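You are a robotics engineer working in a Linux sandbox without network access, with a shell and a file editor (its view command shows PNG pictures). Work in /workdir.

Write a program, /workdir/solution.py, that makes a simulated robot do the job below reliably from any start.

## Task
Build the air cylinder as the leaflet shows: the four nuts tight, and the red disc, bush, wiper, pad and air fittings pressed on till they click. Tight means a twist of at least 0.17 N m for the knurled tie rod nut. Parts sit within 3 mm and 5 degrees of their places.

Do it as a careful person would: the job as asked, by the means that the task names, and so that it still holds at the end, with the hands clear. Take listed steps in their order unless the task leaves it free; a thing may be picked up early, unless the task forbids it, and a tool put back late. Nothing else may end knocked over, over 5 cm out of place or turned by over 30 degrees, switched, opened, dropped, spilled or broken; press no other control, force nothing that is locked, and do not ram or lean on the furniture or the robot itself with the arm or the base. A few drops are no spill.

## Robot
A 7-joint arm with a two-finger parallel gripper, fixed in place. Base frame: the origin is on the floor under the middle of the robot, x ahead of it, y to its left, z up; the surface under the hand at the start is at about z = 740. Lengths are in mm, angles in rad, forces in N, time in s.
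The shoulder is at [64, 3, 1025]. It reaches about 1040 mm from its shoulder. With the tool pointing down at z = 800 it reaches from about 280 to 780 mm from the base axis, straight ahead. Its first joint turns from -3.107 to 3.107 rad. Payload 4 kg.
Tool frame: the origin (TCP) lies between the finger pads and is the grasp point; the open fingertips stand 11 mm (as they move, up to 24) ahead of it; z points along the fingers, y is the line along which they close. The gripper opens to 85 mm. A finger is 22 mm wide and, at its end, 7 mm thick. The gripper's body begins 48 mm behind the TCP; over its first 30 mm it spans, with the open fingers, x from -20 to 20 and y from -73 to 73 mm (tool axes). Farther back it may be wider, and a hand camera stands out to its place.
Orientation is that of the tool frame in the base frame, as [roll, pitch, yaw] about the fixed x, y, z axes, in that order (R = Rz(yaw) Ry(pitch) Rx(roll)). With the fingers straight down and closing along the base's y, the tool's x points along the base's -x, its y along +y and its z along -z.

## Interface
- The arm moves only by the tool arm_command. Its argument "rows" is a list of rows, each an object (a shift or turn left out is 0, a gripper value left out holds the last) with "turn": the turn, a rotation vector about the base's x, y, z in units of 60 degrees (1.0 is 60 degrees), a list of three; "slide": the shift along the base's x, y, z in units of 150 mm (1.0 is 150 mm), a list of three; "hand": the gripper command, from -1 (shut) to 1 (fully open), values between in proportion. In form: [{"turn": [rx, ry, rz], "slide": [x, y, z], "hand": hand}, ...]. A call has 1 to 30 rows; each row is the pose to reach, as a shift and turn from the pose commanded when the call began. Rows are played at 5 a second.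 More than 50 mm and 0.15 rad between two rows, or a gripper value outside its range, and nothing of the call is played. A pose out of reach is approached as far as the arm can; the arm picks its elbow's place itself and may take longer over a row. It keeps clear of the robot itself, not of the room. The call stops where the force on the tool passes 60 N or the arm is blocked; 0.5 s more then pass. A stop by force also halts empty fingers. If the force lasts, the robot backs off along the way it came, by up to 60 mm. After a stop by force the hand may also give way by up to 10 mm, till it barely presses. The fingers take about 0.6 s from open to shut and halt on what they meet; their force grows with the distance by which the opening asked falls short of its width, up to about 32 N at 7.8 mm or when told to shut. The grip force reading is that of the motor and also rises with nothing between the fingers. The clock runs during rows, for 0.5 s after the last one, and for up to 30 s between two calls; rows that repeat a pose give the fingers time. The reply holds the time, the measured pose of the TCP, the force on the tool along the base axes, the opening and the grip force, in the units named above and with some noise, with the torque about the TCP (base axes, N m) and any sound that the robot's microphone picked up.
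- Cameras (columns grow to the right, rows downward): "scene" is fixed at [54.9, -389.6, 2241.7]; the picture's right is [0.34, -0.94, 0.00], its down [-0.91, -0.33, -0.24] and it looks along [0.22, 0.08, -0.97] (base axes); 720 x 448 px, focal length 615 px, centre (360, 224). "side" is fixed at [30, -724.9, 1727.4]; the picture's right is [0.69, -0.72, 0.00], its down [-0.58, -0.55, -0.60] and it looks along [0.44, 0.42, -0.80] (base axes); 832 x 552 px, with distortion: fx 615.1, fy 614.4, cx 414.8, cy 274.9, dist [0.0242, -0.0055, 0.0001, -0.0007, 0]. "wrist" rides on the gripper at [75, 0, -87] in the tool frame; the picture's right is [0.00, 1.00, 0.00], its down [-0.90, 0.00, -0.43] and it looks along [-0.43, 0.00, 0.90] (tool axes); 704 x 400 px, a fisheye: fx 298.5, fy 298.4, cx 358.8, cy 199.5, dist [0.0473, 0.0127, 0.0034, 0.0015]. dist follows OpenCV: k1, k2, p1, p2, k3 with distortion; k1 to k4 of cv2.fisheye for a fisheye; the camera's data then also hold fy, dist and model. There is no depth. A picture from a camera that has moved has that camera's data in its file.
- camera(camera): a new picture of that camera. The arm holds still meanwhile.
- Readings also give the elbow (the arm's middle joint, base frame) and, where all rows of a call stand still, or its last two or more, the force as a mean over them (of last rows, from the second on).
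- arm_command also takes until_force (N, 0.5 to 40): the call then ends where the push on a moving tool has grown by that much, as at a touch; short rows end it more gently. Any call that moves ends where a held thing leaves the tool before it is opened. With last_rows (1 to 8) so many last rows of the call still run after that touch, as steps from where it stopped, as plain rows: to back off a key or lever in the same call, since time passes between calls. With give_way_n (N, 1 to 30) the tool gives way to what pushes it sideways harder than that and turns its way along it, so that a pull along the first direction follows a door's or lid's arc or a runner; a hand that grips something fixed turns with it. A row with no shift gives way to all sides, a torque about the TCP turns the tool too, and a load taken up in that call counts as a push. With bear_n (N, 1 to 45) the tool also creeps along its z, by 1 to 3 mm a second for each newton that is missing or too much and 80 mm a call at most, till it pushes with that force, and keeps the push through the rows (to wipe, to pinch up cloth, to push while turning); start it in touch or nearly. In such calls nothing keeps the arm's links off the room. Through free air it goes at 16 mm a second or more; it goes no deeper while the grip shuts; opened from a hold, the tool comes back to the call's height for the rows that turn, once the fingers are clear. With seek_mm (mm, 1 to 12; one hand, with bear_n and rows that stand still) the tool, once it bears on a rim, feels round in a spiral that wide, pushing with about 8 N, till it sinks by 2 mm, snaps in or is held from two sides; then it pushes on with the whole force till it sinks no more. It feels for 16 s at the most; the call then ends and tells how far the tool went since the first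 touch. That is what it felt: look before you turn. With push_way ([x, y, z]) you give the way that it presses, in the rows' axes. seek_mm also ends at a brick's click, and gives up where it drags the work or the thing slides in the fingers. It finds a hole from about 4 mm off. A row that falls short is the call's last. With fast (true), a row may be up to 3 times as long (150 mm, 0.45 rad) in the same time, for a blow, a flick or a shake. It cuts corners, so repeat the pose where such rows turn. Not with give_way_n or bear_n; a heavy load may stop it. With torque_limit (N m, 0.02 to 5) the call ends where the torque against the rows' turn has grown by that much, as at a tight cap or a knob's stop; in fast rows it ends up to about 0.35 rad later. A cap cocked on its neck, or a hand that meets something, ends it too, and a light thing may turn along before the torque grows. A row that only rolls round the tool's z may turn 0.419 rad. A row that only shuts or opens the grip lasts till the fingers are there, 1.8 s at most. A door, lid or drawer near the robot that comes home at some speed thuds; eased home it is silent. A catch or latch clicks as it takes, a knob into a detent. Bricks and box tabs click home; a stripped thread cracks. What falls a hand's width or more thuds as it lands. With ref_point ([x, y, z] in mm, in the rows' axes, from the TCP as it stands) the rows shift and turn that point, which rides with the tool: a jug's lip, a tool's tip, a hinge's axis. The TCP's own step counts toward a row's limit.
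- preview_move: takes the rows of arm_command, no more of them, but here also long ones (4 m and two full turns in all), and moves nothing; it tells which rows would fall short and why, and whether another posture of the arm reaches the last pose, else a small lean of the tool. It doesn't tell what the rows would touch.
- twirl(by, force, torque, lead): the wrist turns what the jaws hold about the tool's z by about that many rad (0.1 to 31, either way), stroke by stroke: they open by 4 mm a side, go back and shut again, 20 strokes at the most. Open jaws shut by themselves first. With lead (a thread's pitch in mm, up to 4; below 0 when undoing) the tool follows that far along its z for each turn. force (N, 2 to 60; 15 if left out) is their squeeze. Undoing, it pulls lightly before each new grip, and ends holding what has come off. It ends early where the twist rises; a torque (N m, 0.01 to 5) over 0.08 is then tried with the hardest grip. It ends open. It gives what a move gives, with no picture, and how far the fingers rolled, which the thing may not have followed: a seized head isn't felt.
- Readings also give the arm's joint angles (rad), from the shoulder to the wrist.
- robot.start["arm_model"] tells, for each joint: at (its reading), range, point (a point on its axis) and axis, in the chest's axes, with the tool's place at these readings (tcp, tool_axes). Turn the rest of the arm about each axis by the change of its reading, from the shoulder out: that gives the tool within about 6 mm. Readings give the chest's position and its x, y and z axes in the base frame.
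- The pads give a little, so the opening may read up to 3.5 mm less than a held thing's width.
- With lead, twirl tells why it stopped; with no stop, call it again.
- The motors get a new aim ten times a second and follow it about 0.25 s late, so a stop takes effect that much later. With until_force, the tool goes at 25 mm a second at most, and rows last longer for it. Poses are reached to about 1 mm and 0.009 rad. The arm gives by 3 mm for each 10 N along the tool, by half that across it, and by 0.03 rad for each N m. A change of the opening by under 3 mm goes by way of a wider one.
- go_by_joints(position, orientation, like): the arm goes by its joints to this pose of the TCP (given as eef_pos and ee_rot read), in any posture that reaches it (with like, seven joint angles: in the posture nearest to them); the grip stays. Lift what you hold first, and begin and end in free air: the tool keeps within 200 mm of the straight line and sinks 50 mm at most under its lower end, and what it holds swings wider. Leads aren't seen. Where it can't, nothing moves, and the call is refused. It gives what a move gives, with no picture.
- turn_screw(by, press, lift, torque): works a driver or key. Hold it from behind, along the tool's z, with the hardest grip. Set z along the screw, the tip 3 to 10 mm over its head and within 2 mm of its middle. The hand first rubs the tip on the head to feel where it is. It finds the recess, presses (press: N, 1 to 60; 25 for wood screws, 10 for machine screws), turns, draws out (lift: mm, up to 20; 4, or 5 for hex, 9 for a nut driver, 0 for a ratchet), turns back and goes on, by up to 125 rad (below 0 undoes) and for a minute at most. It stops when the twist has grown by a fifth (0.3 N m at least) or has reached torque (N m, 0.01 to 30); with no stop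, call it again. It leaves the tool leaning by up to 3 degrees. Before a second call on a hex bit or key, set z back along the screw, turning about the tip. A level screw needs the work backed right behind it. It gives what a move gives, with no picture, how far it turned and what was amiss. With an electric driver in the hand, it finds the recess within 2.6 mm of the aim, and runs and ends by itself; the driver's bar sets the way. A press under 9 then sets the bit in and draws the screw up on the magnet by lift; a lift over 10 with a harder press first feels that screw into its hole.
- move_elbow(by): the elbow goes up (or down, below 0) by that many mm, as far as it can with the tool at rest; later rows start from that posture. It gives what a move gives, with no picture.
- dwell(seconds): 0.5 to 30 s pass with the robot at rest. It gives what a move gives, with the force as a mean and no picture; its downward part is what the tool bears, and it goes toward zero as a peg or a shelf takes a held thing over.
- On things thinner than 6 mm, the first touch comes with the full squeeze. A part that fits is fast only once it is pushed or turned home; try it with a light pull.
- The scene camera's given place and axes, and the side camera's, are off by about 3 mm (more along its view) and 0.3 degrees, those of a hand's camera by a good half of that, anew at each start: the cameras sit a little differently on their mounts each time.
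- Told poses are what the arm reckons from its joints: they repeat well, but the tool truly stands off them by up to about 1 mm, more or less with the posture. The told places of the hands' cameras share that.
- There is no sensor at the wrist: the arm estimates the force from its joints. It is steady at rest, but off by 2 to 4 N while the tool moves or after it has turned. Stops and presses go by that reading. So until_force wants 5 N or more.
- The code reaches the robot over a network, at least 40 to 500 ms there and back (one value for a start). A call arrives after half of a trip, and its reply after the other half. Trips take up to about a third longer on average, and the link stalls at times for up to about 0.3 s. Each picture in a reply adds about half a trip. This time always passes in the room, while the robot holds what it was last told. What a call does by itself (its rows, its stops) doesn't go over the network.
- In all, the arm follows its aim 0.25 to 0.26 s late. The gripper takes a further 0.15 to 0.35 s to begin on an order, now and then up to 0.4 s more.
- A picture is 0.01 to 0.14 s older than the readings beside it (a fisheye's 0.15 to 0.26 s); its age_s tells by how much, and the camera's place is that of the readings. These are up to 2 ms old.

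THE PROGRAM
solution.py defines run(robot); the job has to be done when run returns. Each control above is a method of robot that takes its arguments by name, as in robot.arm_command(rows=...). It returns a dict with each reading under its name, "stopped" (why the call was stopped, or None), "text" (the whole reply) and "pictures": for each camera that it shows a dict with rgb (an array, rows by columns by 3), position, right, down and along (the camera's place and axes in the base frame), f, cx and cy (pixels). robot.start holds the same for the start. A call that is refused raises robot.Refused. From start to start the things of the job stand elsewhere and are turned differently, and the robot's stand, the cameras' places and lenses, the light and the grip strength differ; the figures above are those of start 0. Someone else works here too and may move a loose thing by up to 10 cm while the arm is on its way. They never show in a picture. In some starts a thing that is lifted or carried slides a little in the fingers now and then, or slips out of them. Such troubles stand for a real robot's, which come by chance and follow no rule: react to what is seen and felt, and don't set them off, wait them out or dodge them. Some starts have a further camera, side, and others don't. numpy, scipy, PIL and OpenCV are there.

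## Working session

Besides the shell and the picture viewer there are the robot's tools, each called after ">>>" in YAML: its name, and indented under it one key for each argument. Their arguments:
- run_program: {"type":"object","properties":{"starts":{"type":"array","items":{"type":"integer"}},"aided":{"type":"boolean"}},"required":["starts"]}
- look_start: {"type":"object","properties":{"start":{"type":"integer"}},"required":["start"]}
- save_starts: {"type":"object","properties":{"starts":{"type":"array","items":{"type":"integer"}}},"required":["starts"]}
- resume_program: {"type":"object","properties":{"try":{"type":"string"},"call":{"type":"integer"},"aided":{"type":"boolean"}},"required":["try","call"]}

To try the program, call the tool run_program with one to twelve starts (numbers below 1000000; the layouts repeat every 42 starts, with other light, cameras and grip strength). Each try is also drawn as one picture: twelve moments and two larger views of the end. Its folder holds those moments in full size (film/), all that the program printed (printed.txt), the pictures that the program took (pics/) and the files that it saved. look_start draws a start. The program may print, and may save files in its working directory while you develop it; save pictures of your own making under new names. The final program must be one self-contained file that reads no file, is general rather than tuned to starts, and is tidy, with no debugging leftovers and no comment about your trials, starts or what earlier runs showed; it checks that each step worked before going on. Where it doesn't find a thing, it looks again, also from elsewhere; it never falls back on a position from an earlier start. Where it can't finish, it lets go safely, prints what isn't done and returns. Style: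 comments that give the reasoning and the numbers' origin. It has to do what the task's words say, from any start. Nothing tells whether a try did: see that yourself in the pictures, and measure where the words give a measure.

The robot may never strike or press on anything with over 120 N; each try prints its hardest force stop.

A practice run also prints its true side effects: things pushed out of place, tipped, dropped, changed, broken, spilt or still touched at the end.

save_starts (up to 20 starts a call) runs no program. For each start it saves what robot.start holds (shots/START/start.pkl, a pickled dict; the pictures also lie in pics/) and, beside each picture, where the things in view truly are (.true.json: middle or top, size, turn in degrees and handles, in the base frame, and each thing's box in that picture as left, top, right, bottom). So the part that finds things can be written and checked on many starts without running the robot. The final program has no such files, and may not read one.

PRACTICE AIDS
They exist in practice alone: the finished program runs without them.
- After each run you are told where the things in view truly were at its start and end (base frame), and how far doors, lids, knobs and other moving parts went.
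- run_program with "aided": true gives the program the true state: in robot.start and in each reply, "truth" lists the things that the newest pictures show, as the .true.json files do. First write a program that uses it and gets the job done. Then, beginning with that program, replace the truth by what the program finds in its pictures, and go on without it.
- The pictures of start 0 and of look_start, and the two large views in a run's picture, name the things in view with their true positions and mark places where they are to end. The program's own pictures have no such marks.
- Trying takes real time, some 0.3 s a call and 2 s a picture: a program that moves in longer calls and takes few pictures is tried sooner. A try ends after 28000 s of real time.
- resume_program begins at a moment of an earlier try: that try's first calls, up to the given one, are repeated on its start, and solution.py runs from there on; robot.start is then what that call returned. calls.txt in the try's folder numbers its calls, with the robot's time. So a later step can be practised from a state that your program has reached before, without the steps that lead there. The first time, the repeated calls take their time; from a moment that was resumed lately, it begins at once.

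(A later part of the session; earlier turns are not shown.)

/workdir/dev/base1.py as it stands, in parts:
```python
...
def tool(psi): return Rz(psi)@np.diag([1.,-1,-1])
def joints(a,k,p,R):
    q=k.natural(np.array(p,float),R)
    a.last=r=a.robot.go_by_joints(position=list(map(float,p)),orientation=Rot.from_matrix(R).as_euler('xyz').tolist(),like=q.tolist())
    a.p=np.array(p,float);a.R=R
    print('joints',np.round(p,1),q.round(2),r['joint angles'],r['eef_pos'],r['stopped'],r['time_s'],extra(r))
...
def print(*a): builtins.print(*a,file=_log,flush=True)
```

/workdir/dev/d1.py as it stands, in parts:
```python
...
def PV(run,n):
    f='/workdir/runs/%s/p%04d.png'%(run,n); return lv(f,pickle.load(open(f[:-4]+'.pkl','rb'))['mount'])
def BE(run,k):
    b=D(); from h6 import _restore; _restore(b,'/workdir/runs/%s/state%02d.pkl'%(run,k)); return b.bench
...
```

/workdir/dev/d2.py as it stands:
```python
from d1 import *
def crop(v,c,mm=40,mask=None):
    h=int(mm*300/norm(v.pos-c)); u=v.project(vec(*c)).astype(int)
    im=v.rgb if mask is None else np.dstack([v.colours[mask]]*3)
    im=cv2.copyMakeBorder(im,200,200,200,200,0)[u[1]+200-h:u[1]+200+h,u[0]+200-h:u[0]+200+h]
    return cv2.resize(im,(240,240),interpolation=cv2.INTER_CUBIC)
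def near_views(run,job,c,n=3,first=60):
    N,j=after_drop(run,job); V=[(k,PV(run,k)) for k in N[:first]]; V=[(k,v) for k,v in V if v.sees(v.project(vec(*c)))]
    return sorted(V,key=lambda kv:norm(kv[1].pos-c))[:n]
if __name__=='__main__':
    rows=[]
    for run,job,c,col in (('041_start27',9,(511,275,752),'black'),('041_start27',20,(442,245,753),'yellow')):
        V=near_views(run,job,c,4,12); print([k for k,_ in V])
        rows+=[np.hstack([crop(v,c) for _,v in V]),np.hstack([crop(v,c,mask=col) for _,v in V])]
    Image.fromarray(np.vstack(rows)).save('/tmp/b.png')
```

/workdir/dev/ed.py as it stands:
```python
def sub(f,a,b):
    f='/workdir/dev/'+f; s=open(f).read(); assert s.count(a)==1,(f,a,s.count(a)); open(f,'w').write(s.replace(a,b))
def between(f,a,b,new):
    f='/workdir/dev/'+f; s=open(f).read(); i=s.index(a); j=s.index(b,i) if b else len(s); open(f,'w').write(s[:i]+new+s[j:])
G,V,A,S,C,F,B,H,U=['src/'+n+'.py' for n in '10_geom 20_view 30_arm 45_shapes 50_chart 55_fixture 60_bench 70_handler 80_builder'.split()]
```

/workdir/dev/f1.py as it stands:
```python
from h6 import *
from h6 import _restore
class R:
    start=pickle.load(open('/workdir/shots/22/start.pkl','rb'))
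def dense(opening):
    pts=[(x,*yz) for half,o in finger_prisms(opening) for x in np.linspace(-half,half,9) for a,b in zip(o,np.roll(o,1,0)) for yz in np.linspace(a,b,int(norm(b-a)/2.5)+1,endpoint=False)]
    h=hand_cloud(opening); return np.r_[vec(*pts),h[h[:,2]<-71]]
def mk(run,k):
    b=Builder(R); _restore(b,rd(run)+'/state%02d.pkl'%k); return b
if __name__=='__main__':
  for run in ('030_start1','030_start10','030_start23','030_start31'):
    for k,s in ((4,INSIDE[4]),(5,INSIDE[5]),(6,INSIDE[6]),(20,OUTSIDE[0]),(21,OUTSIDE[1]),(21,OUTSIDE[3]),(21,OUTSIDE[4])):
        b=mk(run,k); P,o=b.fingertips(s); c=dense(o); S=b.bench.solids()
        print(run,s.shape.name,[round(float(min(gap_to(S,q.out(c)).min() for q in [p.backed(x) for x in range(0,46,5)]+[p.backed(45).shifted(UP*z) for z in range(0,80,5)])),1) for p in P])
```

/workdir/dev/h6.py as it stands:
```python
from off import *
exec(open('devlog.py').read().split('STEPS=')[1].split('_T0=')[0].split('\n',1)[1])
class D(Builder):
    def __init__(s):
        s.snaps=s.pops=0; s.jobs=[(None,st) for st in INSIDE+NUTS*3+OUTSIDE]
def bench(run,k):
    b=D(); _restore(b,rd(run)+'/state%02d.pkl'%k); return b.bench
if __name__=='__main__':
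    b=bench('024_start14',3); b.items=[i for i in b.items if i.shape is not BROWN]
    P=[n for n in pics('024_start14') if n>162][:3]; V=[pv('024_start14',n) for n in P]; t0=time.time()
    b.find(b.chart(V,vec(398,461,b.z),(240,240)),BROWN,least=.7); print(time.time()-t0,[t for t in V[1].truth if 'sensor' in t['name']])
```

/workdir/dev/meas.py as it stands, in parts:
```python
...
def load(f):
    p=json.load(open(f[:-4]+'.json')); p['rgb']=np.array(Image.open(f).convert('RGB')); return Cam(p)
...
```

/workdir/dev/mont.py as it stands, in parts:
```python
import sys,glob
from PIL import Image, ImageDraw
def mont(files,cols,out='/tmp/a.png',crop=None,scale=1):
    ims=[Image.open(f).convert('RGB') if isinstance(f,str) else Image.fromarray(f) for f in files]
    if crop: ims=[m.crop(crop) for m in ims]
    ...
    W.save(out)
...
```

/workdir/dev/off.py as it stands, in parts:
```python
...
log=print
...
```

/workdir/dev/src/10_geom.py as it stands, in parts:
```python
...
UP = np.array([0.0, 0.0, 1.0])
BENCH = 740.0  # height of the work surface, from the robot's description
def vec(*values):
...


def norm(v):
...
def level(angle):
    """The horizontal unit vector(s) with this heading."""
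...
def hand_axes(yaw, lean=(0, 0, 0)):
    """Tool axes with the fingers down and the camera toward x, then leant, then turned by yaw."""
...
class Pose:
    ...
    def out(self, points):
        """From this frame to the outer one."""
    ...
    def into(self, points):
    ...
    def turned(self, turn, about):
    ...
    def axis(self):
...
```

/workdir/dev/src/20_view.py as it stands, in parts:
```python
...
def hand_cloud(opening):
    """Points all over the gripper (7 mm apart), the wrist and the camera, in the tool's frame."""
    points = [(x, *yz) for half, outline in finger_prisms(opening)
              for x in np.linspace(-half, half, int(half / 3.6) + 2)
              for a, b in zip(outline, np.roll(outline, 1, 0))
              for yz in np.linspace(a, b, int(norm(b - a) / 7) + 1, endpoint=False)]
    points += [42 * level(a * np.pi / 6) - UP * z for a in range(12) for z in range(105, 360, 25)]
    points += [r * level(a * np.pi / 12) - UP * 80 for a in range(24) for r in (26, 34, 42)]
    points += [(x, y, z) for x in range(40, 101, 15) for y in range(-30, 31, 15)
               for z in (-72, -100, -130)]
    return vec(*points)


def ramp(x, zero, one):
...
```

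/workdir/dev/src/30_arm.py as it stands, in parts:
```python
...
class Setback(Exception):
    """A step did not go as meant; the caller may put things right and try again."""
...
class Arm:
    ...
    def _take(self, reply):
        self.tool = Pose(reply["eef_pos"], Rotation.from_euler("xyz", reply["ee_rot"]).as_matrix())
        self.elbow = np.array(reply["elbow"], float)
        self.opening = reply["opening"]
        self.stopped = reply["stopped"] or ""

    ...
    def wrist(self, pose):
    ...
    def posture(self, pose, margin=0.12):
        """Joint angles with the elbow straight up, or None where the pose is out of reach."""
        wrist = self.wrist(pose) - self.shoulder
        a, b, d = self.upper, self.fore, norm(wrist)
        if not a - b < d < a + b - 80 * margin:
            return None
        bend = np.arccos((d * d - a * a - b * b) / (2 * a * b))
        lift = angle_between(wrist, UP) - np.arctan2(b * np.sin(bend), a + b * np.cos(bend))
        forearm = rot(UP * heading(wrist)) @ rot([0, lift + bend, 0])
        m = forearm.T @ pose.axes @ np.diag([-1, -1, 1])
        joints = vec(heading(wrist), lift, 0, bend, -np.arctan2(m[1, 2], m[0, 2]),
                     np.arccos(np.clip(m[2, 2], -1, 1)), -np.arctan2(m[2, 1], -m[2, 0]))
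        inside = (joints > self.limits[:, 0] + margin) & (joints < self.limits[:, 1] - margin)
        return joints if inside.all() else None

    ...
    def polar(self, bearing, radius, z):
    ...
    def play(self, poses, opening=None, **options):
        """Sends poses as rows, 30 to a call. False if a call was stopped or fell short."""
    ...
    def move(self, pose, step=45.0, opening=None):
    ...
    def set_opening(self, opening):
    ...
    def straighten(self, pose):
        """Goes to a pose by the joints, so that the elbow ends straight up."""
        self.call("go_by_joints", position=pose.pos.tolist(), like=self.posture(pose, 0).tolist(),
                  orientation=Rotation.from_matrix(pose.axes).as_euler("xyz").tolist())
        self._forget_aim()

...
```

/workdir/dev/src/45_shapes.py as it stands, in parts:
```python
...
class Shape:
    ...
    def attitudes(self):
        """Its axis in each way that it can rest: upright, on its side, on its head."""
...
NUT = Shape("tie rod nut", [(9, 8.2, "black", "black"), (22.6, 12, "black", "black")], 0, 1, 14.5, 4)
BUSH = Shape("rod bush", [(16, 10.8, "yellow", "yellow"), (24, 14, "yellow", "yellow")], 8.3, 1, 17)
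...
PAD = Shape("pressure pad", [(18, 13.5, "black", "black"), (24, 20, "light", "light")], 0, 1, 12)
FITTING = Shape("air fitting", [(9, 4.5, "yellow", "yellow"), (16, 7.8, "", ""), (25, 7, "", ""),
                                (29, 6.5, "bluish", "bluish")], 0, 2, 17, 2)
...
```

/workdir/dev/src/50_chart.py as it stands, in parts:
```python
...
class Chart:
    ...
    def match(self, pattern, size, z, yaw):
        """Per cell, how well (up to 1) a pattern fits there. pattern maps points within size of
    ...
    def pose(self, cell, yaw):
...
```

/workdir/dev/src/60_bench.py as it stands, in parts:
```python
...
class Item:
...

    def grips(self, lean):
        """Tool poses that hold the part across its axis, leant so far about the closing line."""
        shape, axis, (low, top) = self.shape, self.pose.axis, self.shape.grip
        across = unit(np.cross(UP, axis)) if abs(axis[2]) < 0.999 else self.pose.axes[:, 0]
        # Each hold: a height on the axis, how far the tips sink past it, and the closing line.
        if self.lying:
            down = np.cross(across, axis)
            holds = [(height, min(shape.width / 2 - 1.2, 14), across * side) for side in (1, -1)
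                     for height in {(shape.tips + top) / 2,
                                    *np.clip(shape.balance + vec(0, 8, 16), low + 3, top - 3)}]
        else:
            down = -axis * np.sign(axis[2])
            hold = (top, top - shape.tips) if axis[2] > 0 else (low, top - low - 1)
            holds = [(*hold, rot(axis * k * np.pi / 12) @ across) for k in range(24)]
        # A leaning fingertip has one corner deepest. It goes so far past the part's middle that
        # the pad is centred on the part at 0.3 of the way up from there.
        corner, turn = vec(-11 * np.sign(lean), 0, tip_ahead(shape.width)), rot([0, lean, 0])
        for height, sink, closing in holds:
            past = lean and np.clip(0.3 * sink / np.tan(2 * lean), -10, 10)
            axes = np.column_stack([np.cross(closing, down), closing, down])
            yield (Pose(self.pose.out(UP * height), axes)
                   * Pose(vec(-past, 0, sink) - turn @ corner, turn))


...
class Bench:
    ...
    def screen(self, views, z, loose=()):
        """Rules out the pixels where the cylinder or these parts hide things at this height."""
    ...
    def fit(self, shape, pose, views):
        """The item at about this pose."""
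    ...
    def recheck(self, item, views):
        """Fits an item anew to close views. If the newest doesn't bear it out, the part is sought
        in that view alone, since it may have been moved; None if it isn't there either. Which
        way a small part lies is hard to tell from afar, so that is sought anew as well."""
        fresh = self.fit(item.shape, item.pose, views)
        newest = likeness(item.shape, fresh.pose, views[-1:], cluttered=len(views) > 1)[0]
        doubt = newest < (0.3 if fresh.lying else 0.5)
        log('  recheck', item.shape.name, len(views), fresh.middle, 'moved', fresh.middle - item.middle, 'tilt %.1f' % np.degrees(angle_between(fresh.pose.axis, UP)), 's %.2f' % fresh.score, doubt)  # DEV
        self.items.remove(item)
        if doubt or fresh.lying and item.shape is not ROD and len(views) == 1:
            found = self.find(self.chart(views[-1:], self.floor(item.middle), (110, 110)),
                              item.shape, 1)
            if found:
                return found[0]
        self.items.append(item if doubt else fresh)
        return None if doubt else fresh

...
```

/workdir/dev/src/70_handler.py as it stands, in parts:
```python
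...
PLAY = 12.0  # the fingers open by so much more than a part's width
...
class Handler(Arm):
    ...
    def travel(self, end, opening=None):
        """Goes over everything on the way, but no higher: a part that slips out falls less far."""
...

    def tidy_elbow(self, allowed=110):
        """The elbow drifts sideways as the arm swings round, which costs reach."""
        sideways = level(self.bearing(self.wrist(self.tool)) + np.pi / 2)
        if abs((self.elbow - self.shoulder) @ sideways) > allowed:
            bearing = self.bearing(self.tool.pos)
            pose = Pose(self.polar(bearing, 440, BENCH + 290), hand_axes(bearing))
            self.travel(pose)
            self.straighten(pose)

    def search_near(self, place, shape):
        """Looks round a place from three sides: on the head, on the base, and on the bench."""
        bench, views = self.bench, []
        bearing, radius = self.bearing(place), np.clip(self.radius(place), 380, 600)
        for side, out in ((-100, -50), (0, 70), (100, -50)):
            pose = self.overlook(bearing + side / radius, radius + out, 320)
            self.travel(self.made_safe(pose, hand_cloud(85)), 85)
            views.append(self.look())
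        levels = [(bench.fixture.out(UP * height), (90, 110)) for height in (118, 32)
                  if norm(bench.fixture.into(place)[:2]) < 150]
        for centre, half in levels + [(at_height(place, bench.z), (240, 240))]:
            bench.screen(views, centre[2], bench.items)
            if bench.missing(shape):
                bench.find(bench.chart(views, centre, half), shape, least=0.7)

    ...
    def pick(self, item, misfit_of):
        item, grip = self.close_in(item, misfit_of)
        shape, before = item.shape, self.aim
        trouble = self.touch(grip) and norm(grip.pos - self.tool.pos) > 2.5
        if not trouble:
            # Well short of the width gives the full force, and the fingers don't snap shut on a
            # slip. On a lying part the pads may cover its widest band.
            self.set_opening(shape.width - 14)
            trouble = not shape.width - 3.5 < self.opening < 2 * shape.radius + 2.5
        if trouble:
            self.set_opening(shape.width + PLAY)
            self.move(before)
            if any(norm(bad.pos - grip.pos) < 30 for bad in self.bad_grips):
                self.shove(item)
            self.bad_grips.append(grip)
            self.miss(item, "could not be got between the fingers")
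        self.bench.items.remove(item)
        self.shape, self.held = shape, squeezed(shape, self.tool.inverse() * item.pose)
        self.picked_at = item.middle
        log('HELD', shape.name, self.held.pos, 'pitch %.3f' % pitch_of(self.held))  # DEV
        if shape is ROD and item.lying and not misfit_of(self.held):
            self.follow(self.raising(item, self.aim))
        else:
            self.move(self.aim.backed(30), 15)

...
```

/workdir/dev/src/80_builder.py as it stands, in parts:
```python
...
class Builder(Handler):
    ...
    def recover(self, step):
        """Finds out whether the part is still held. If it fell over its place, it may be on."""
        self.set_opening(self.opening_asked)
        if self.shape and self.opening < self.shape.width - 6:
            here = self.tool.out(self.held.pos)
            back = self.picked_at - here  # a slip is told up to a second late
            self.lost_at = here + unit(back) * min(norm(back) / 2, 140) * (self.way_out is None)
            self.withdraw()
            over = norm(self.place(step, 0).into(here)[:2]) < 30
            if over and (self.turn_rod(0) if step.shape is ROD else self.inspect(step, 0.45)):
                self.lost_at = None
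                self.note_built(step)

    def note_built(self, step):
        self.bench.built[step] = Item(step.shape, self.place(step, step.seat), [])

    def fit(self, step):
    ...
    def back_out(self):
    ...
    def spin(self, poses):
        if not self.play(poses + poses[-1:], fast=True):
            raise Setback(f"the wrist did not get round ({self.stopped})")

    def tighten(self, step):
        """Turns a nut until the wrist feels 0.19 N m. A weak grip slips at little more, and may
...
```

View /tmp/b.png

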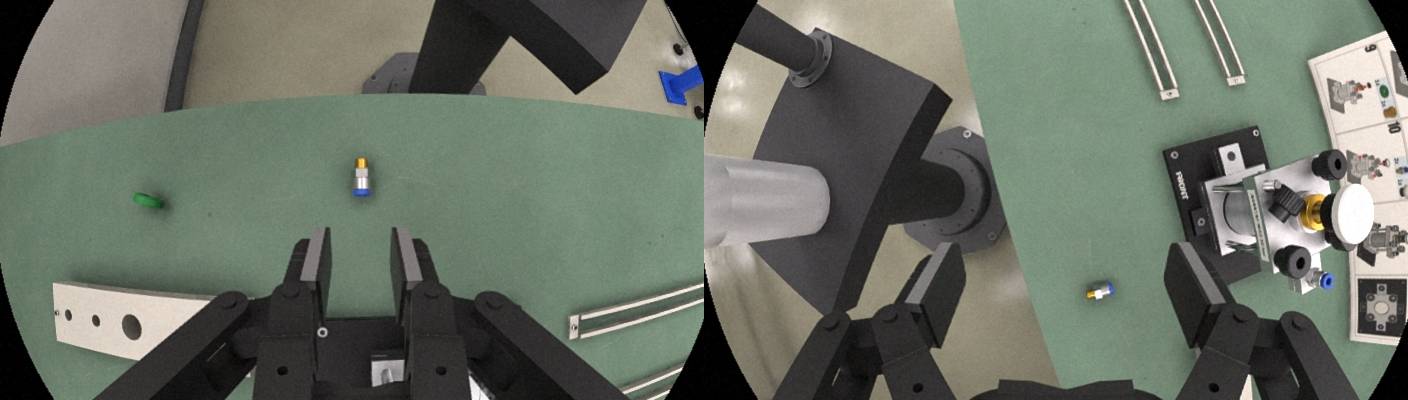

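```bash
cd /workdir/dev && cat > d5.py <<'E'
from d1 import *
from f1 import mk,dense
for run,job,p,y,l in (('042_start2',24,[482.1,136.6,839.8],-2.37,-.57),('042_start2',24,[482.5,135,839.3],-2.39,-.56),('042_start2',24,[478,133.6,835.5],-2.35,-.52),('042_start5',23,[469.2,-137.4,833.1],-1.61,-.57)):
    b=mk(run,job); t=Pose(p,hand_axes(y,[0,l,0])); print(run)
    for s,i in b.bench.built.items():
        q=t.into(i.pose.out(i.shape.cloud)); q=q[(q[:,2]<-45)&(norm(q[:,:2])<80)]
        if len(q): print('  ',s.shape.name,s.spot,q[norm(q[:,:2]).argmin()].round(),q[q[:,2].argmin()].round())
E
python d5.py; grep -n "JOB 2[34]" ../runs/042_start5/log.txt; python - <<'E'
from PIL import Image
im=Image.open('/workdir/start0/pics/000_side.png'); print(im.size)
import glob; print(sorted(glob.glob('/workdir/runs/042_start2/film/*'))[:14])
E
```

```text
042_start2
   piston rod (0, 0) [ -65.   43. -118.] [ -68.   41. -120.]
   cylinder head (0, 0) [-60.   7. -60.] [-78.   6. -71.]
   tie rod nut (-30, -30) [-46.  11. -78.] [-66.  16. -91.]
   rod wiper ring (0, 0) [-69.  38. -97.] [-69.  40. -99.]
   pressure pad (0, 0) [ -49.   33. -121.] [ -72.   30. -135.]
   air fitting (0, -58.0) [-78. -10. -95.] [-79.  -7. -96.]
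042_start2
   cylinder head (0, 0) [-61.  11. -60.] [-79.   9. -71.]
   tie rod nut (-30, -30) [-47.  14. -78.] [-67.  20. -91.]
   pressure pad (0, 0) [ -50.   37. -121.] [ -71.   32. -134.]
   air fitting (0, -58.0) [-79.  -6. -95.] [-80.  -5. -95.]
042_start2
   cylinder head (0, 0) [-65.   5. -63.] [-78.  14. -70.]
   tie rod nut (-30, -30) [-52.  11. -82.] [-73.  14. -93.]
   pressure pad (0, 0) [ -56.   33. -124.] [ -74.   23. -134.]
042_start5
   piston rod (0, 0) [ -73.   13. -131.] [ -79.   10. -135.]
   cylinder head (0, 0) [-43.   1. -57.] [-78. -12. -80.]
   tie rod nut (-30, -30) [-56.  36. -92.] [ -70.   34. -101.]
   tie rod nut (30, -30) [-56. -12. -92.] [ -76.  -17. -105.]
   rod wiper ring (0, 0) [ -77.   12. -110.] [ -79.    7. -113.]
   pressure pad (0, 0) [ -55.   11. -132.] [ -78.   -4. -147.]
1382:JOB 23 fit air fitting after call 900 real 1848
1447:JOB 24 fit air fitting after call 938 real 1914
(832, 552)
['/workdir/runs/042_start2/film/00_0s.png', '/workdir/runs/042_start2/film/01_52s.png', '/workdir/runs/042_start2/film/02_129s.png', '/workdir/runs/042_start2/film/03_214s.png', '/workdir/runs/042_start2/film/04_345s.png', '/workdir/runs/042_start2/film/05_528s.png', '/workdir/runs/042_start2/film/06_826s.png', '/workdir/runs/042_start2/film/07_1027s.png', '/workdir/runs/042_start2/film/08_1268s.png', '/workdir/runs/042_start2/film/09_1563s.png', '/workdir/runs/042_start2/film/10_1930s.png', '/workdir/runs/042_start2/film/11_2313s.png']
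```

```bash
cd /workdir/dev && python - <<'E'
from PIL import Image
import numpy as np
a=[Image.open('/workdir/runs/042_start2/film/'+f).convert('RGB') for f in ('03_214s.png','06_826s.png','10_1930s.png')]
print(a[0].size)
Image.fromarray(np.hstack([np.array(i) for i in a])).save('/tmp/b.png')
E
```

```text
(640, 400)
```

View /tmp/b.png

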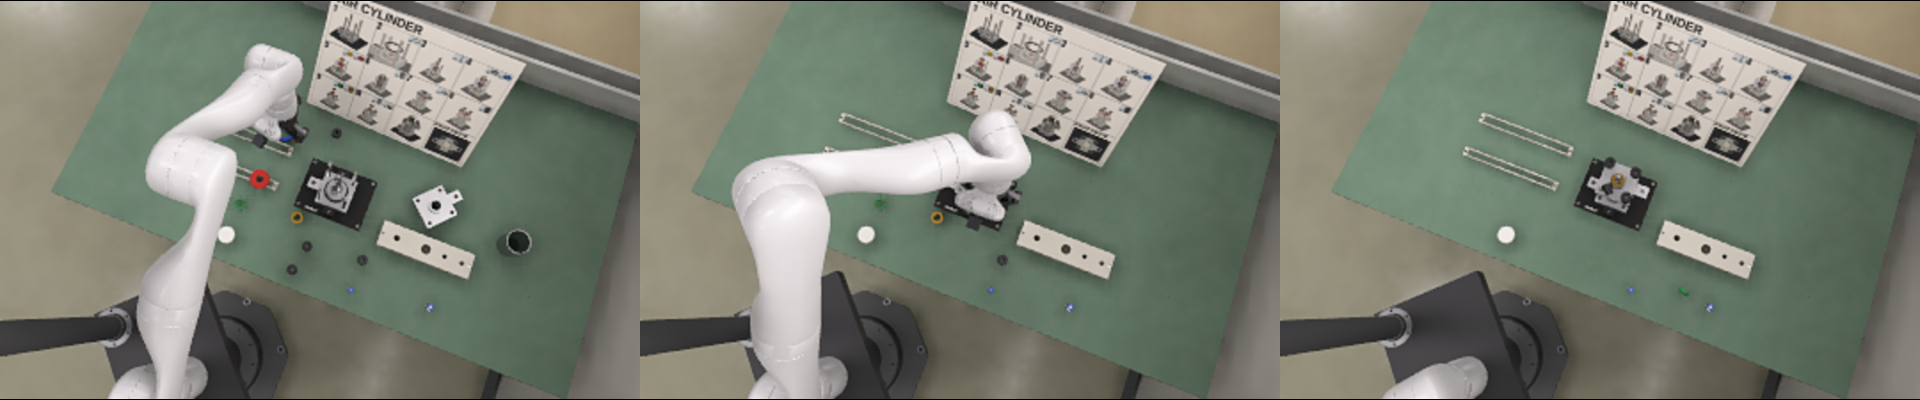

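```bash
cd /workdir/dev && python - <<'E'
from ed import *
sub(V,'''    """Points all over the gripper (7 mm apart), the wrist and the camera, in the tool's frame."""
''','''    """Points all over the gripper (7 mm apart), the wrist, the camera and the wrist's housing
    opposite, in the tool's frame."""
''')
sub(V,'''               for z in (-72, -100, -130)]
''','''               for z in (-72, -100, -130)]
    points += [(x, y, z) for x in (-45, -60, -75) for y in range(-45, 46, 15)
               for z in (-133, -150, -170)]
''')
sub(A,'''        self.elbow = np.array(reply["elbow"], float)
''','''        self.elbow, self.joints = np.array(reply["elbow"], float), reply["joint angles"]
''')
sub(A,'''        """Joint angles with the elbow straight up, or None where the pose is out of reach."""
''','''        """Joint angles with the elbow straight up, or None where the pose is out of reach. So is
        one with the wrist nearly straight, because it may then bend over to its wrong side."""
''')
sub(A,'return joints if inside.all() else None','return joints if inside.all() and joints[5] > 0.3 else None')
sub(A,'so that the elbow ends straight up."""','so that the arm ends in its usual posture."""')
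between(H,'    def tidy_elbow','    def search_near','''    def tidy_posture(self):
        """The elbow drifts sideways as the arm swings round, and the wrist may have bent over to
        its wrong side. Both cost reach."""
        sideways = level(self.bearing(self.wrist(self.tool)) + np.pi / 2)
        if abs((self.elbow - self.shoulder) @ sideways) > 110 or self.joints[5] < 0:
            bearing = self.bearing(self.tool.pos)
            pose = Pose(self.polar(bearing, 440, BENCH + 290), hand_axes(bearing))
            self.travel(pose)
            self.straighten(pose)

''')
import re
s=open('/workdir/dev/'+U).read().replace('tidy_elbow','tidy_posture'); open('/workdir/dev/'+U,'w').write(s)
sub(U,'''                self.note_built(step)

    def note_built''','''                self.note_built(step)
        self.back_out()
        self.tidy_posture()

    def note_built''')
sub(U,'''        if not self.play(poses + poses[-1:], fast=True):
            raise Setback(f"the wrist did not get round ({self.stopped})")
''','''        if not self.play(poses + poses[-1:], fast=True):
            self.set_opening(NUT.width + 7)
            raise Setback("the wrist did not get round")
''')
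E
python -c "
import pickle;print(list(pickle.load(open('/workdir/shots/22/start.pkl','rb'))))"; ./lc 042_start27 'JOB 11' 'JOB 12' | sed -n 7,48p | grep -v "find \(cyl\|press\|ret\|sens\|rod\|cush\|air\|piston rod\)"
```

```text
['stopped', 'text', 'time_s', 'eef_pos', 'ee_rot', 'contact_force', 'torque', 'opening', 'grip_force', 'joint angles', 'elbow', 'chest position', 'chest axes', 'pictures', 'arm_model']
 #516 15 until=10 [259.2, 351.7, 784.6] y2.62 l0.00 -0.99 o 36.4 0.1 t 1083.9 
 TRUTH [214.0, 378.0, 752.0] fix [-191. 165.9] foot -3.0 tilt 90 yaw 60.0
 recheck nut 3 [214.91 377.63 751.71]  tilt 90.0 s 0.79 False
 #518 8 until=6 [231.4, 367.9, 762.9] y2.62 l0.00 -0.99 o 36.4 0.0 t 1087.5 
HELD nut [ 7.04 -0. 32.03] pitch 0.571
 #522 9 until=6 [286.5, 429.4, 771.7] y2.62 l-0.00 0.57 o 23.1 30.7 t 1097.5 stop 9: FORCE 
 TRUTH [297.0, 424.0, 751.0] fix [-99.8 139.8] foot 0.0 tilt 0 yaw 45.0
 recheck nut 1 [297.36 423.54 751.02]  tilt 0.0 s 0.93 False
 #527 14 until=10 [297.0, 423.1, 800.3] y2.62 l0.00 -0.00 o 36.4 0.1 t 1106.3 
 TRUTH [297.0, 424.0, 751.0] fix [-99.8 139.8] foot 0.0 tilt 0 yaw 45.0
 recheck nut 2 [296.95 423.69 751.02]  tilt 0.0 s 0.95 False
 #529 5 until=6 [297.2, 423.8, 778.3] y2.62 l0.00 -0.00 o 36.4 0.1 t 1108.7 
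HELD nut [ 0.01 0. 38.48] pitch -0.003
 #532 9 [424.3, 395.4, 918.2] y2.35 l0.01 -0.00 o 32.5 0.0 t 1114.0 ['heard: thud']
DROP nut [-55. 77. 150.]
SETBACK dropped on purpose
 TRUTH [467.0, 354.0, 870.0] fix [-29.1 -29.9] foot 118.0 tilt 0 yaw -109.0
 seen nut 1 [-0.1 0.07 11.44] tilt 0.3 s 0.04
 TRUTH [467.0, 354.0, 870.0] fix [-29.1 -29.9] foot 118.0 tilt 0 yaw -109.0
 seen nut 2 [-0.18 0.08 11.44] tilt 0.2 s 0.02
 find nut 0.39/0.17@406,374,21,12 0.37/0.26@577,379,2,98 0.37/0.15@562,399,15,46
 find nut 0.68/0.52@448,448,22,90 0.44/0.23@484,338,22,89 0.42/0.38@481,456,17,158
 find nut 1.11/0.80@480,615,11,0
 TRUTH [481.0, 620.0, 751.0] fix [168.9 148.3] foot 0.0 tilt 180 yaw -93.0
 recheck nut 1 [477.51 618.43 751.02]  tilt 0.0 s 0.83 False
 #546 14 until=10 [473.8, 617.8, 801.1] y-2.88 l0.00 0.16 o 36.7 0.0 t 1151.2 
 TRUTH [481.0, 620.0, 751.0] fix [168.9 148.3] foot 0.0 tilt 180 yaw -93.0
 recheck nut 2 [477.42 618.4 751.02]  tilt 0.0 s 0.66 False
 #548 5 until=6 [477.2, 618.8, 779.4] y-2.88 l0.00 0.16 o 36.4 0.1 t 1153.3 
SETBACK the nut could not be got between the fingers
 find nut 1.09/0.68@480,617,11,0
 TRUTH [481.0, 620.0, 751.0] fix [168.9 148.3] foot 0.0 tilt 180 yaw -93.0
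 recheck nut 1 [478.38 617.52 751.02]  tilt 0.0 s 0.90 False
 #561 14 until=10 [475.4, 614.9, 801.0] y-2.36 l-0.00 0.16 o 35.5 0.1 t 1175.4 
 TRUTH [481.0, 620.0, 751.0] fix [168.9 148.3] foot 0.0 tilt 180 yaw -93.0
 recheck nut 2 [478.23 617.51 751.02]  tilt 0.0 s 0.70 False
 #563 5 until=6 [477.8, 616.8, 779.9] y-2.36 l-0.00 0.16 o 35.5 0.1 t 1177.5 
NOTE shove 0.41089281946316536 [ 26.78 -64.67 0. ]
 #569 9 until=6 [459.1, 633.8, 767.8] y0.39 l-0.00 -0.50 o 0.0 24.6 t 1193.7 
 #570 14 until=8 [485.8, 569.5, 768.5] y0.39 l0.00 -0.50 o 0.0 24.8 t 1197.0 
 #571 10 until=10 [465.7, 561.4, 807.5] y0.39 l0.00 -0.50 o 0.0 24.0 t 1199.6 
SETBACK the nut could not be got between the fingers
```

```bash
cd /workdir/dev && cat > d6.py <<'E'
# upright against on-its-head, on the close looks
from d1 import *
import off
off.log=lambda *a:None
def cases(shape,runs):
    for d in sum([sorted(glob.glob('/workdir/runs/%s*'%r)) for r in runs],[]):
        ns=[]
        for l in open(d+'/log.txt').read().split('\n'):
            if l.endswith(' pic'): ns.append(int(l.split()[0][1:]))
            if l.startswith('JOB'): job=int(l.split()[1])
            if 'TRUTH' in l: t=l
            m=re.match(r'  recheck %s ([12]) \[(.*?)\] .* tilt (0|180).0 s'%shape.name,l)
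            if m:
                c=eval(re.search(r'\[.*?\]',t)[0]); tilt=float(t.split('tilt ')[1].split()[0]); p=vec(*map(float,m[2].split()))
                if norm(p-c)<12 and tilt in (0,180): yield d[14:],job,ns[-int(m[1]):],p,tilt
for sh in (NUT,BUSH,PAD,FITTING):
    R={}
    for i,(run,job,ns,p,tilt) in enumerate(cases(sh,('040','041','042'))):
        if sh is NUT and tilt==0 and i%3: continue
        b=BE(run,job); V=[PV(run,n) for n in ns]; b.screen(V,p[2])
        u=b.fit(sh,Pose(p-UP*sh.height/2),V); d=b.fit(sh,u.pose.turned(vec(np.pi,0,0),u.middle),V)
        R.setdefault((tilt,len(ns)),[]).append((round(float(d.score-u.score),2),round(float(u.score),2)))
    for k in sorted(R): print(sh.name,k,len(R[k]),sorted(R[k])[-4:] if k[0]==0 else sorted(R[k])[:6])
E
python d6.py
```

```text
tie rod nut (0.0, 1) 30 [(-0.0, 0.93), (0.01, 0.91), (0.04, 0.88), (0.09, 0.83)]
tie rod nut (0.0, 2) 30 [(-0.11, 0.94), (-0.1, 0.85), (-0.07, 0.91), (-0.05, 0.65)]
tie rod nut (180.0, 1) 6 [(-0.11, 0.71), (-0.04, 0.63), (-0.01, 0.83), (-0.0, 0.9), (0.19, 0.74), (0.31, 0.59)]
tie rod nut (180.0, 2) 7 [(-0.15, 0.55), (-0.04, 0.63), (0.06, 0.35), (0.07, 0.71), (0.08, 0.67), (0.19, 0.62)]
rod bush (0.0, 1) 23 [(-0.35, 0.75), (-0.34, 0.73), (-0.34, 0.74), (-0.34, 0.75)]
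rod bush (0.0, 2) 23 [(-0.42, 0.78), (-0.42, 0.78), (-0.41, 0.77), (-0.41, 0.78)]
rod bush (180.0, 1) 4 [(0.21, 0.62), (0.23, 0.57), (0.3, 0.48), (0.34, 0.42)]
rod bush (180.0, 2) 4 [(0.22, 0.56), (0.24, 0.57), (0.29, 0.47), (0.45, 0.36)]
pressure pad (0.0, 1) 26 [(-0.79, 0.89), (-0.79, 0.89), (-0.78, 0.9), (-0.78, 0.95)]
pressure pad (0.0, 2) 26 [(-0.76, 0.89), (-0.75, 0.86), (-0.74, 0.78), (-0.7, 0.85)]
pressure pad (180.0, 1) 2 [(0.54, 0.2), (0.61, 0.2)]
pressure pad (180.0, 2) 2 [(0.55, 0.27), (0.65, 0.09)]
air fitting (0.0, 1) 16 [(-0.89, 0.89), (-0.87, 0.87), (-0.85, 0.85), (-0.85, 0.85)]
air fitting (0.0, 2) 16 [(-0.91, 0.91), (-0.88, 0.88), (-0.87, 0.87), (-0.8, 0.8)]
```

```bash
cd /workdir/dev && python - <<'E'
from ed import *
sub(B,'''        fresh = self.fit(item.shape, item.pose, views)
''','''        fresh = self.fit(item.shape, item.pose, views)
        if len(item.shape.attitudes()) == 3 and not fresh.lying:
            other = self.fit(item.shape, fresh.overturned(), views)
            fresh = other if other.score > fresh.score + 0.17 else fresh
''')
sub(B,'''    def grips(self, lean):''','''    def overturned(self):
        return self.pose.turned(vec(np.pi, 0, 0), self.middle)

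    def grips(self, lean):''')
sub(H,'''        if trouble:
            self.set_opening(shape.width + PLAY)
            self.move(before)
''','''        if trouble:
            on_neck = shape is NUT and item.pose.axis[2] > 0.9 and 14 < self.opening < 18
            self.set_opening(shape.width + PLAY)
            self.move(before)
            if on_neck:
                item.pose = item.overturned()
                raise Setback("a nut stands on its head")
''')
E
./lc 042_start30 'JOB 1' 'JOB 2' | grep "find piston rod"; ./lc 042_start2 'JOB 21' 'JOB 22' | grep "find rod wiper"; ./lc 042_start2 'JOB 11' 'JOB 12' | grep "HELD\|hold\|SETB\|foot\|seen" | grep -A30 purpose | cut -c1-150;  cat > d5.py <<'E'
from d2 import *
rows=[]
for run,job,c,mm in (('042_start30',1,(422,-272,769),90),('042_start2',21,(586,-21,754),30),('042_start1',21,(633,764,746),90)):
    V=near_views(run,job,c,4,22); print([k for k,_ in V]); rows+=[np.hstack([crop(v,c,mm) for _,v in (V*4)[:4]])]
Image.fromarray(np.vstack(rows)).save('/tmp/b.png')
E
python d5.py
```

```text
 find piston rod 0.32/0.15@453,-205,90,0 0.31/0.15@402,-310,68,0 0.24/0.08@465,-205,90,0
 find piston rod 0.60/0.40@419,-274,16,98 0.21/0.14@482,-247,38,99 0.21/0.20@479,-337,38,98
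 find piston rod 0.28/0.21@527,-79,48,98 0.26/0.19@533,-69,100,0 0.26/0.17@490,-80,100,0
 find piston rod 0.26/0.19@533,-69,100,0 0.23/0.16@495,-43,52,98 0.23/0.20@491,-68,99,1
 find piston rod 0.34/0.24@481,-244,38,98 0.31/0.22@435,-233,38,99 0.30/0.14@453,-204,90,0
 find piston rod 0.66/0.45@423,-278,16,98 0.30/0.16@509,2,100,0 0.26/0.10@399,-308,68,0
 find rod wiper ring 
 find rod wiper ring 
 find rod wiper ring 
 find rod wiper ring 0.26/0.15@591,-13,4,0 0.23/0.13@578,-25,4,0
 find rod wiper ring 
 find rod wiper ring 
 find rod wiper ring 
 find rod wiper ring 0.34/0.21@593,-16,4,0
SETBACK dropped on purpose
 TRUTH [233.0, 437.0, 752.0] fix [-85.9 344.2] foot -4.0 tilt 90 yaw 155.0
 TRUTH [233.0, 437.0, 752.0] fix [-85.9 344.2] foot -4.0 tilt 90 yaw 155.0
HELD nut [ 0.12 -0. 38.26] pitch 0.002
 TRUTH [499.0, 250.0, 892.0] fix [-30.4 23.8] foot 136.0 tilt 89 yaw 133.0
 hold nut | [ 0.2 -0. 0. ] 0.00 s=0.24 | [-0. 0. 2.] -0.00 s=0.06 | [ 1.6 -0.1 -5.3] -0.09 s=0.15 
SETBACK the nut hangs askew in the fingers
 TRUTH [244.0, 379.0, 752.0] fix [-119.1 295.4] foot -4.0 tilt 90 yaw 149.0
 TRUTH [244.0, 379.0, 752.0] fix [-119.1 295.4] foot -4.0 tilt 90 yaw 149.0
HELD nut [ 0.05 -0. 38.46] pitch -0.002
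 TRUTH [497.0, 252.0, 892.0] fix [-30.3 26.6] foot 136.0 tilt 90 yaw 135.0
 hold nut | [-0.1 -0. -0. ] -0.00 s=0.37 | [-0.1 0.1 1.1] -0.00 s=0.19 | [ 3.2 0.1 -7.8] -0.08 s=0.15 
 TRUTH [510.0, 246.0, 870.0] fix [-25.4 13.2] foot 111.0 tilt 66 yaw -142.0
 seen nut 1 [-0.01 0.09 19.7 ] tilt 0.1 s 0.14
 TRUTH [510.0, 246.0, 870.0] fix [-25.4 13.2] foot 111.0 tilt 66 yaw -142.0
 seen nut 2 [ 0.01 0.12 19.64] tilt 0.1 s 0.10
SETBACK the nut has fallen off
 TRUTH [510.0, 246.0, 870.0] fix [-25.4 13.2] foot 111.0 tilt 66 yaw -142.0
 TRUTH [537.0, 297.0, 870.0] fix [29.8 30.1] foot 118.0 tilt 0 yaw 89.0
SETBACK the nut is not where it was
 TRUTH [427.0, 235.0, 752.0] fix [-91.8 64.2] foot 0.0 tilt 0 yaw 12.0
 TRUTH [427.0, 235.0, 752.0] fix [-91.8 64.2] foot 0.0 tilt 0 yaw 12.0
HELD rod bush [ 0.19 -0. 40.66] pitch 0.002
SETBACK dropped on purpose
 TRUTH [441.0, 216.0, 753.0] fix [-95.4 40.9] foot -7.0 tilt 79 yaw -20.0
 seen rod bush 1 [ 0.08 0.42 11.52] tilt 0.3 s 0.12
 TRUTH [441.0, 216.0, 753.0] fix [-95.4 40.9] foot -7.0 tilt 79 yaw -20.0
 seen rod bush 2 [ 0.24 0.37 12.06] tilt 0.7 s 0.13
 TRUTH [441.0, 216.0, 753.0] fix [-95.4 40.9] foot -7.0 tilt 79 yaw -20.0
 TRUTH [441.0, 216.0, 753.0] fix [-95.4 40.9] foot -7.0 tilt 79 yaw -20.0
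 TRUTH [441.0, 216.0, 753.0] fix [-95.4 40.9] foot -7.0 tilt 79 yaw -20.0
SETBACK the rod bush could not be got between the fingers
 TRUTH [441.0, 216.0, 753.0] fix [-95.4 40.9] foot -7.0 tilt 79 yaw -20.0
 TRUTH [441.0, 216.0, 753.0] fix [-95.4 40.9] foot -7.0 tilt 79 yaw -20.0
 TRUTH [441.0, 216.0, 753.0] fix [-95.4 40.9] foot -7.0 tilt 79 yaw -20.0
SETBACK the rod bush could not be got between the fingers
 TRUTH [450.0, 185.0, 752.0] fix [-111. 12.6] foot -9.0 tilt 80 yaw 107.0
SETBACK the rod bush can't be reached
 TRUTH [497.0, 127.0, 753.0] fix [-118.8 -61.6] foot -4.0 tilt 79 yaw 110.0
 TRUTH [497.0, 127.0, 753.0] fix [-118.8 -61.6] foot -4.0 tilt 79 yaw 110.0
 TRUTH [497.0, 127.0, 753.0] fix [-118.8 -61.6] foot -4.0 tilt 79 yaw 110.0
HELD rod bush [-15.51 0. 19.68] pitch -1.208
 TRUTH [181.0, 437.0, 752.0] fix [-122.6 381. ] foot 0.0 tilt 0 yaw 93.0
 TRUTH [181.0, 437.0, 752.0] fix [-122.6 381. ] foot 0.0 tilt 0 yaw 93.0
HELD rod bush [-0.27 -0. 40.97] pitch -0.000
 TRUTH [537.0, 255.0, 926.0] fix [0. 0.5] foot 174.0 tilt 0 yaw 63.0
 hold rod bush | [ 0.2 -0.1 0.1] -0.00 s=0.76 | [ 0. -0.3 0.9] -0.00 s=0.68 | [-1.4 -0.1 2. ] -0.03 s=0.52 
 TRUTH [315.0, 325.0, 744.0] fix [-107.2 207. ] foot 0.0 tilt 0 yaw -62.0
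 TRUTH [315.0, 325.0, 744.0] fix [-107.2 207. ] foot 0.0 tilt 0 yaw -62.0
HELD rod wiper ring [-0.15 -0. 24.56] pitch -0.000
SETBACK dropped on purpose
 TRUTH [586.0, -21.0, 754.0] fix [-160.7 -229.2] foot -6.0 tilt 90 yaw 118.0
 seen rod wiper ring 1 [ 0.07 0.2 -5.15] tilt 0.1 s 0.00
 TRUTH [586.0, -21.0, 754.0] fix [-160.7 -229.2] foot -6.0 tilt 90 yaw 118.0
 seen rod wiper ring 2 [ 0.12 0.29 -5.05] tilt 0.2 s 0.00
 TRUTH [259.0, 263.0, 752.0] fix [-190.7 202.9] foot 0.0 tilt 0 yaw -155.0
 TRUTH [259.0, 263.0, 752.0] fix [-190.7 202.9] foot 0.0 tilt 0 yaw -155.0
HELD pressure pad [ 0.07 -0. 34.56] pitch 0.002
SETBACK dropped on purpose
 TRUTH [372.0, 273.0, 752.0] fix [-103.8 130. ] foot 0.0 tilt 0 yaw -135.0
 TRUTH [372.0, 273.0, 752.0] fix [-103.8 130. ] foot 0.0 tilt 0 yaw -135.0
HELD pressure pad [-0.19 0. 35.16] pitch 0.000
 TRUTH [537.0, 254.0, 926.0] fix [-0.7 -0.3] foot 174.0 tilt 0 yaw -150.0
 hold pressure pad | [-0. -0.1 0.3] 0.00 s=0.69 | [-0.3 -0.1 0.9] 0.00 s=0.58 | [-1.4 0. 2.1] -0.02 s=0.45 
 TRUTH [625.0, -76.0, 755.0] fix [-172.1 -295.6] foot 0.0 tilt 0 yaw 55.0
 TRUTH [625.0, -76.0, 755.0] fix [-172.1 -295.6] foot 0.0 tilt 0 yaw 55.0
HELD air fitting [-0.71 -0. 41.26] pitch 0.000
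SETBACK dropped on purpose
 TRUTH [625.0, -76.0, 755.0] fix [-172.1 -295.6] foot 0.0 tilt 0 yaw 55.0
 TRUTH [625.0, -76.0, 755.0] fix [-172.1 -295.6] foot 0.0 tilt 0 yaw 55.0
HELD air fitting [ 0.15 -0. 40.76] pitch 0.000
 TRUTH [578.0, 214.0, 885.0] fix [ -0. -57.5] foot 130.0 tilt 0 yaw 70.0
 hold air fitting | [ 0.1 -0.1 0. ] -0.00 s=0.64 | [-0.1 -0.1 0.3] 0.00 s=0.53 | [-5.1 -0. 9.7] 0.05 s=0.55 
 TRUTH [579.0, 214.0, 864.0] fix [ 0.7 -58.2] foot 109.0 tilt 0 yaw 71.0
 TRUTH [579.0, 214.0, 864.0] fix [ 0.7 -58.2] foot 109.0 tilt 0 yaw 71.0
SETBACK the air fitting could not be got at
SETBACK the arm did not get through (out of reach)
 TRUTH [579.0, 214.0, 864.0] fix [ 0.7 -58.2] foot 109.0 tilt 0 yaw 71.0
 TRUTH [579.0, 214.0, 864.0] fix [ 0.7 -58.2] foot 109.0 tilt 0 yaw 71.0
SETBACK the air fitting could not be got at
SETBACK the arm did not get through (out of reach)
 TRUTH [579.0, 214.0, 864.0] fix [ 0.7 -58.2] foot 109.0 tilt 0 yaw 71.0
 TRUTH [579.0, 214.0, 864.0] fix [ 0.7 -58.2] foot 109.0 tilt 0 yaw 71.0
SETBACK the air fitting could not be got at
SETBACK the arm did not get through (out of reach)
 TRUTH [579.0, 214.0, 864.0] fix [ 0.7 -58.2] foot 109.0 tilt 0 yaw 71.0
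 TRUTH [579.0, 214.0, 864.0] fix [ 0.7 -58.2] foot 109.0 tilt 0 yaw 71.0
SETBACK the air fitting could not be got at
[73, 75, 71, 103]
[769, 771, 767, 747]
[683, 715, 693, 685]
```

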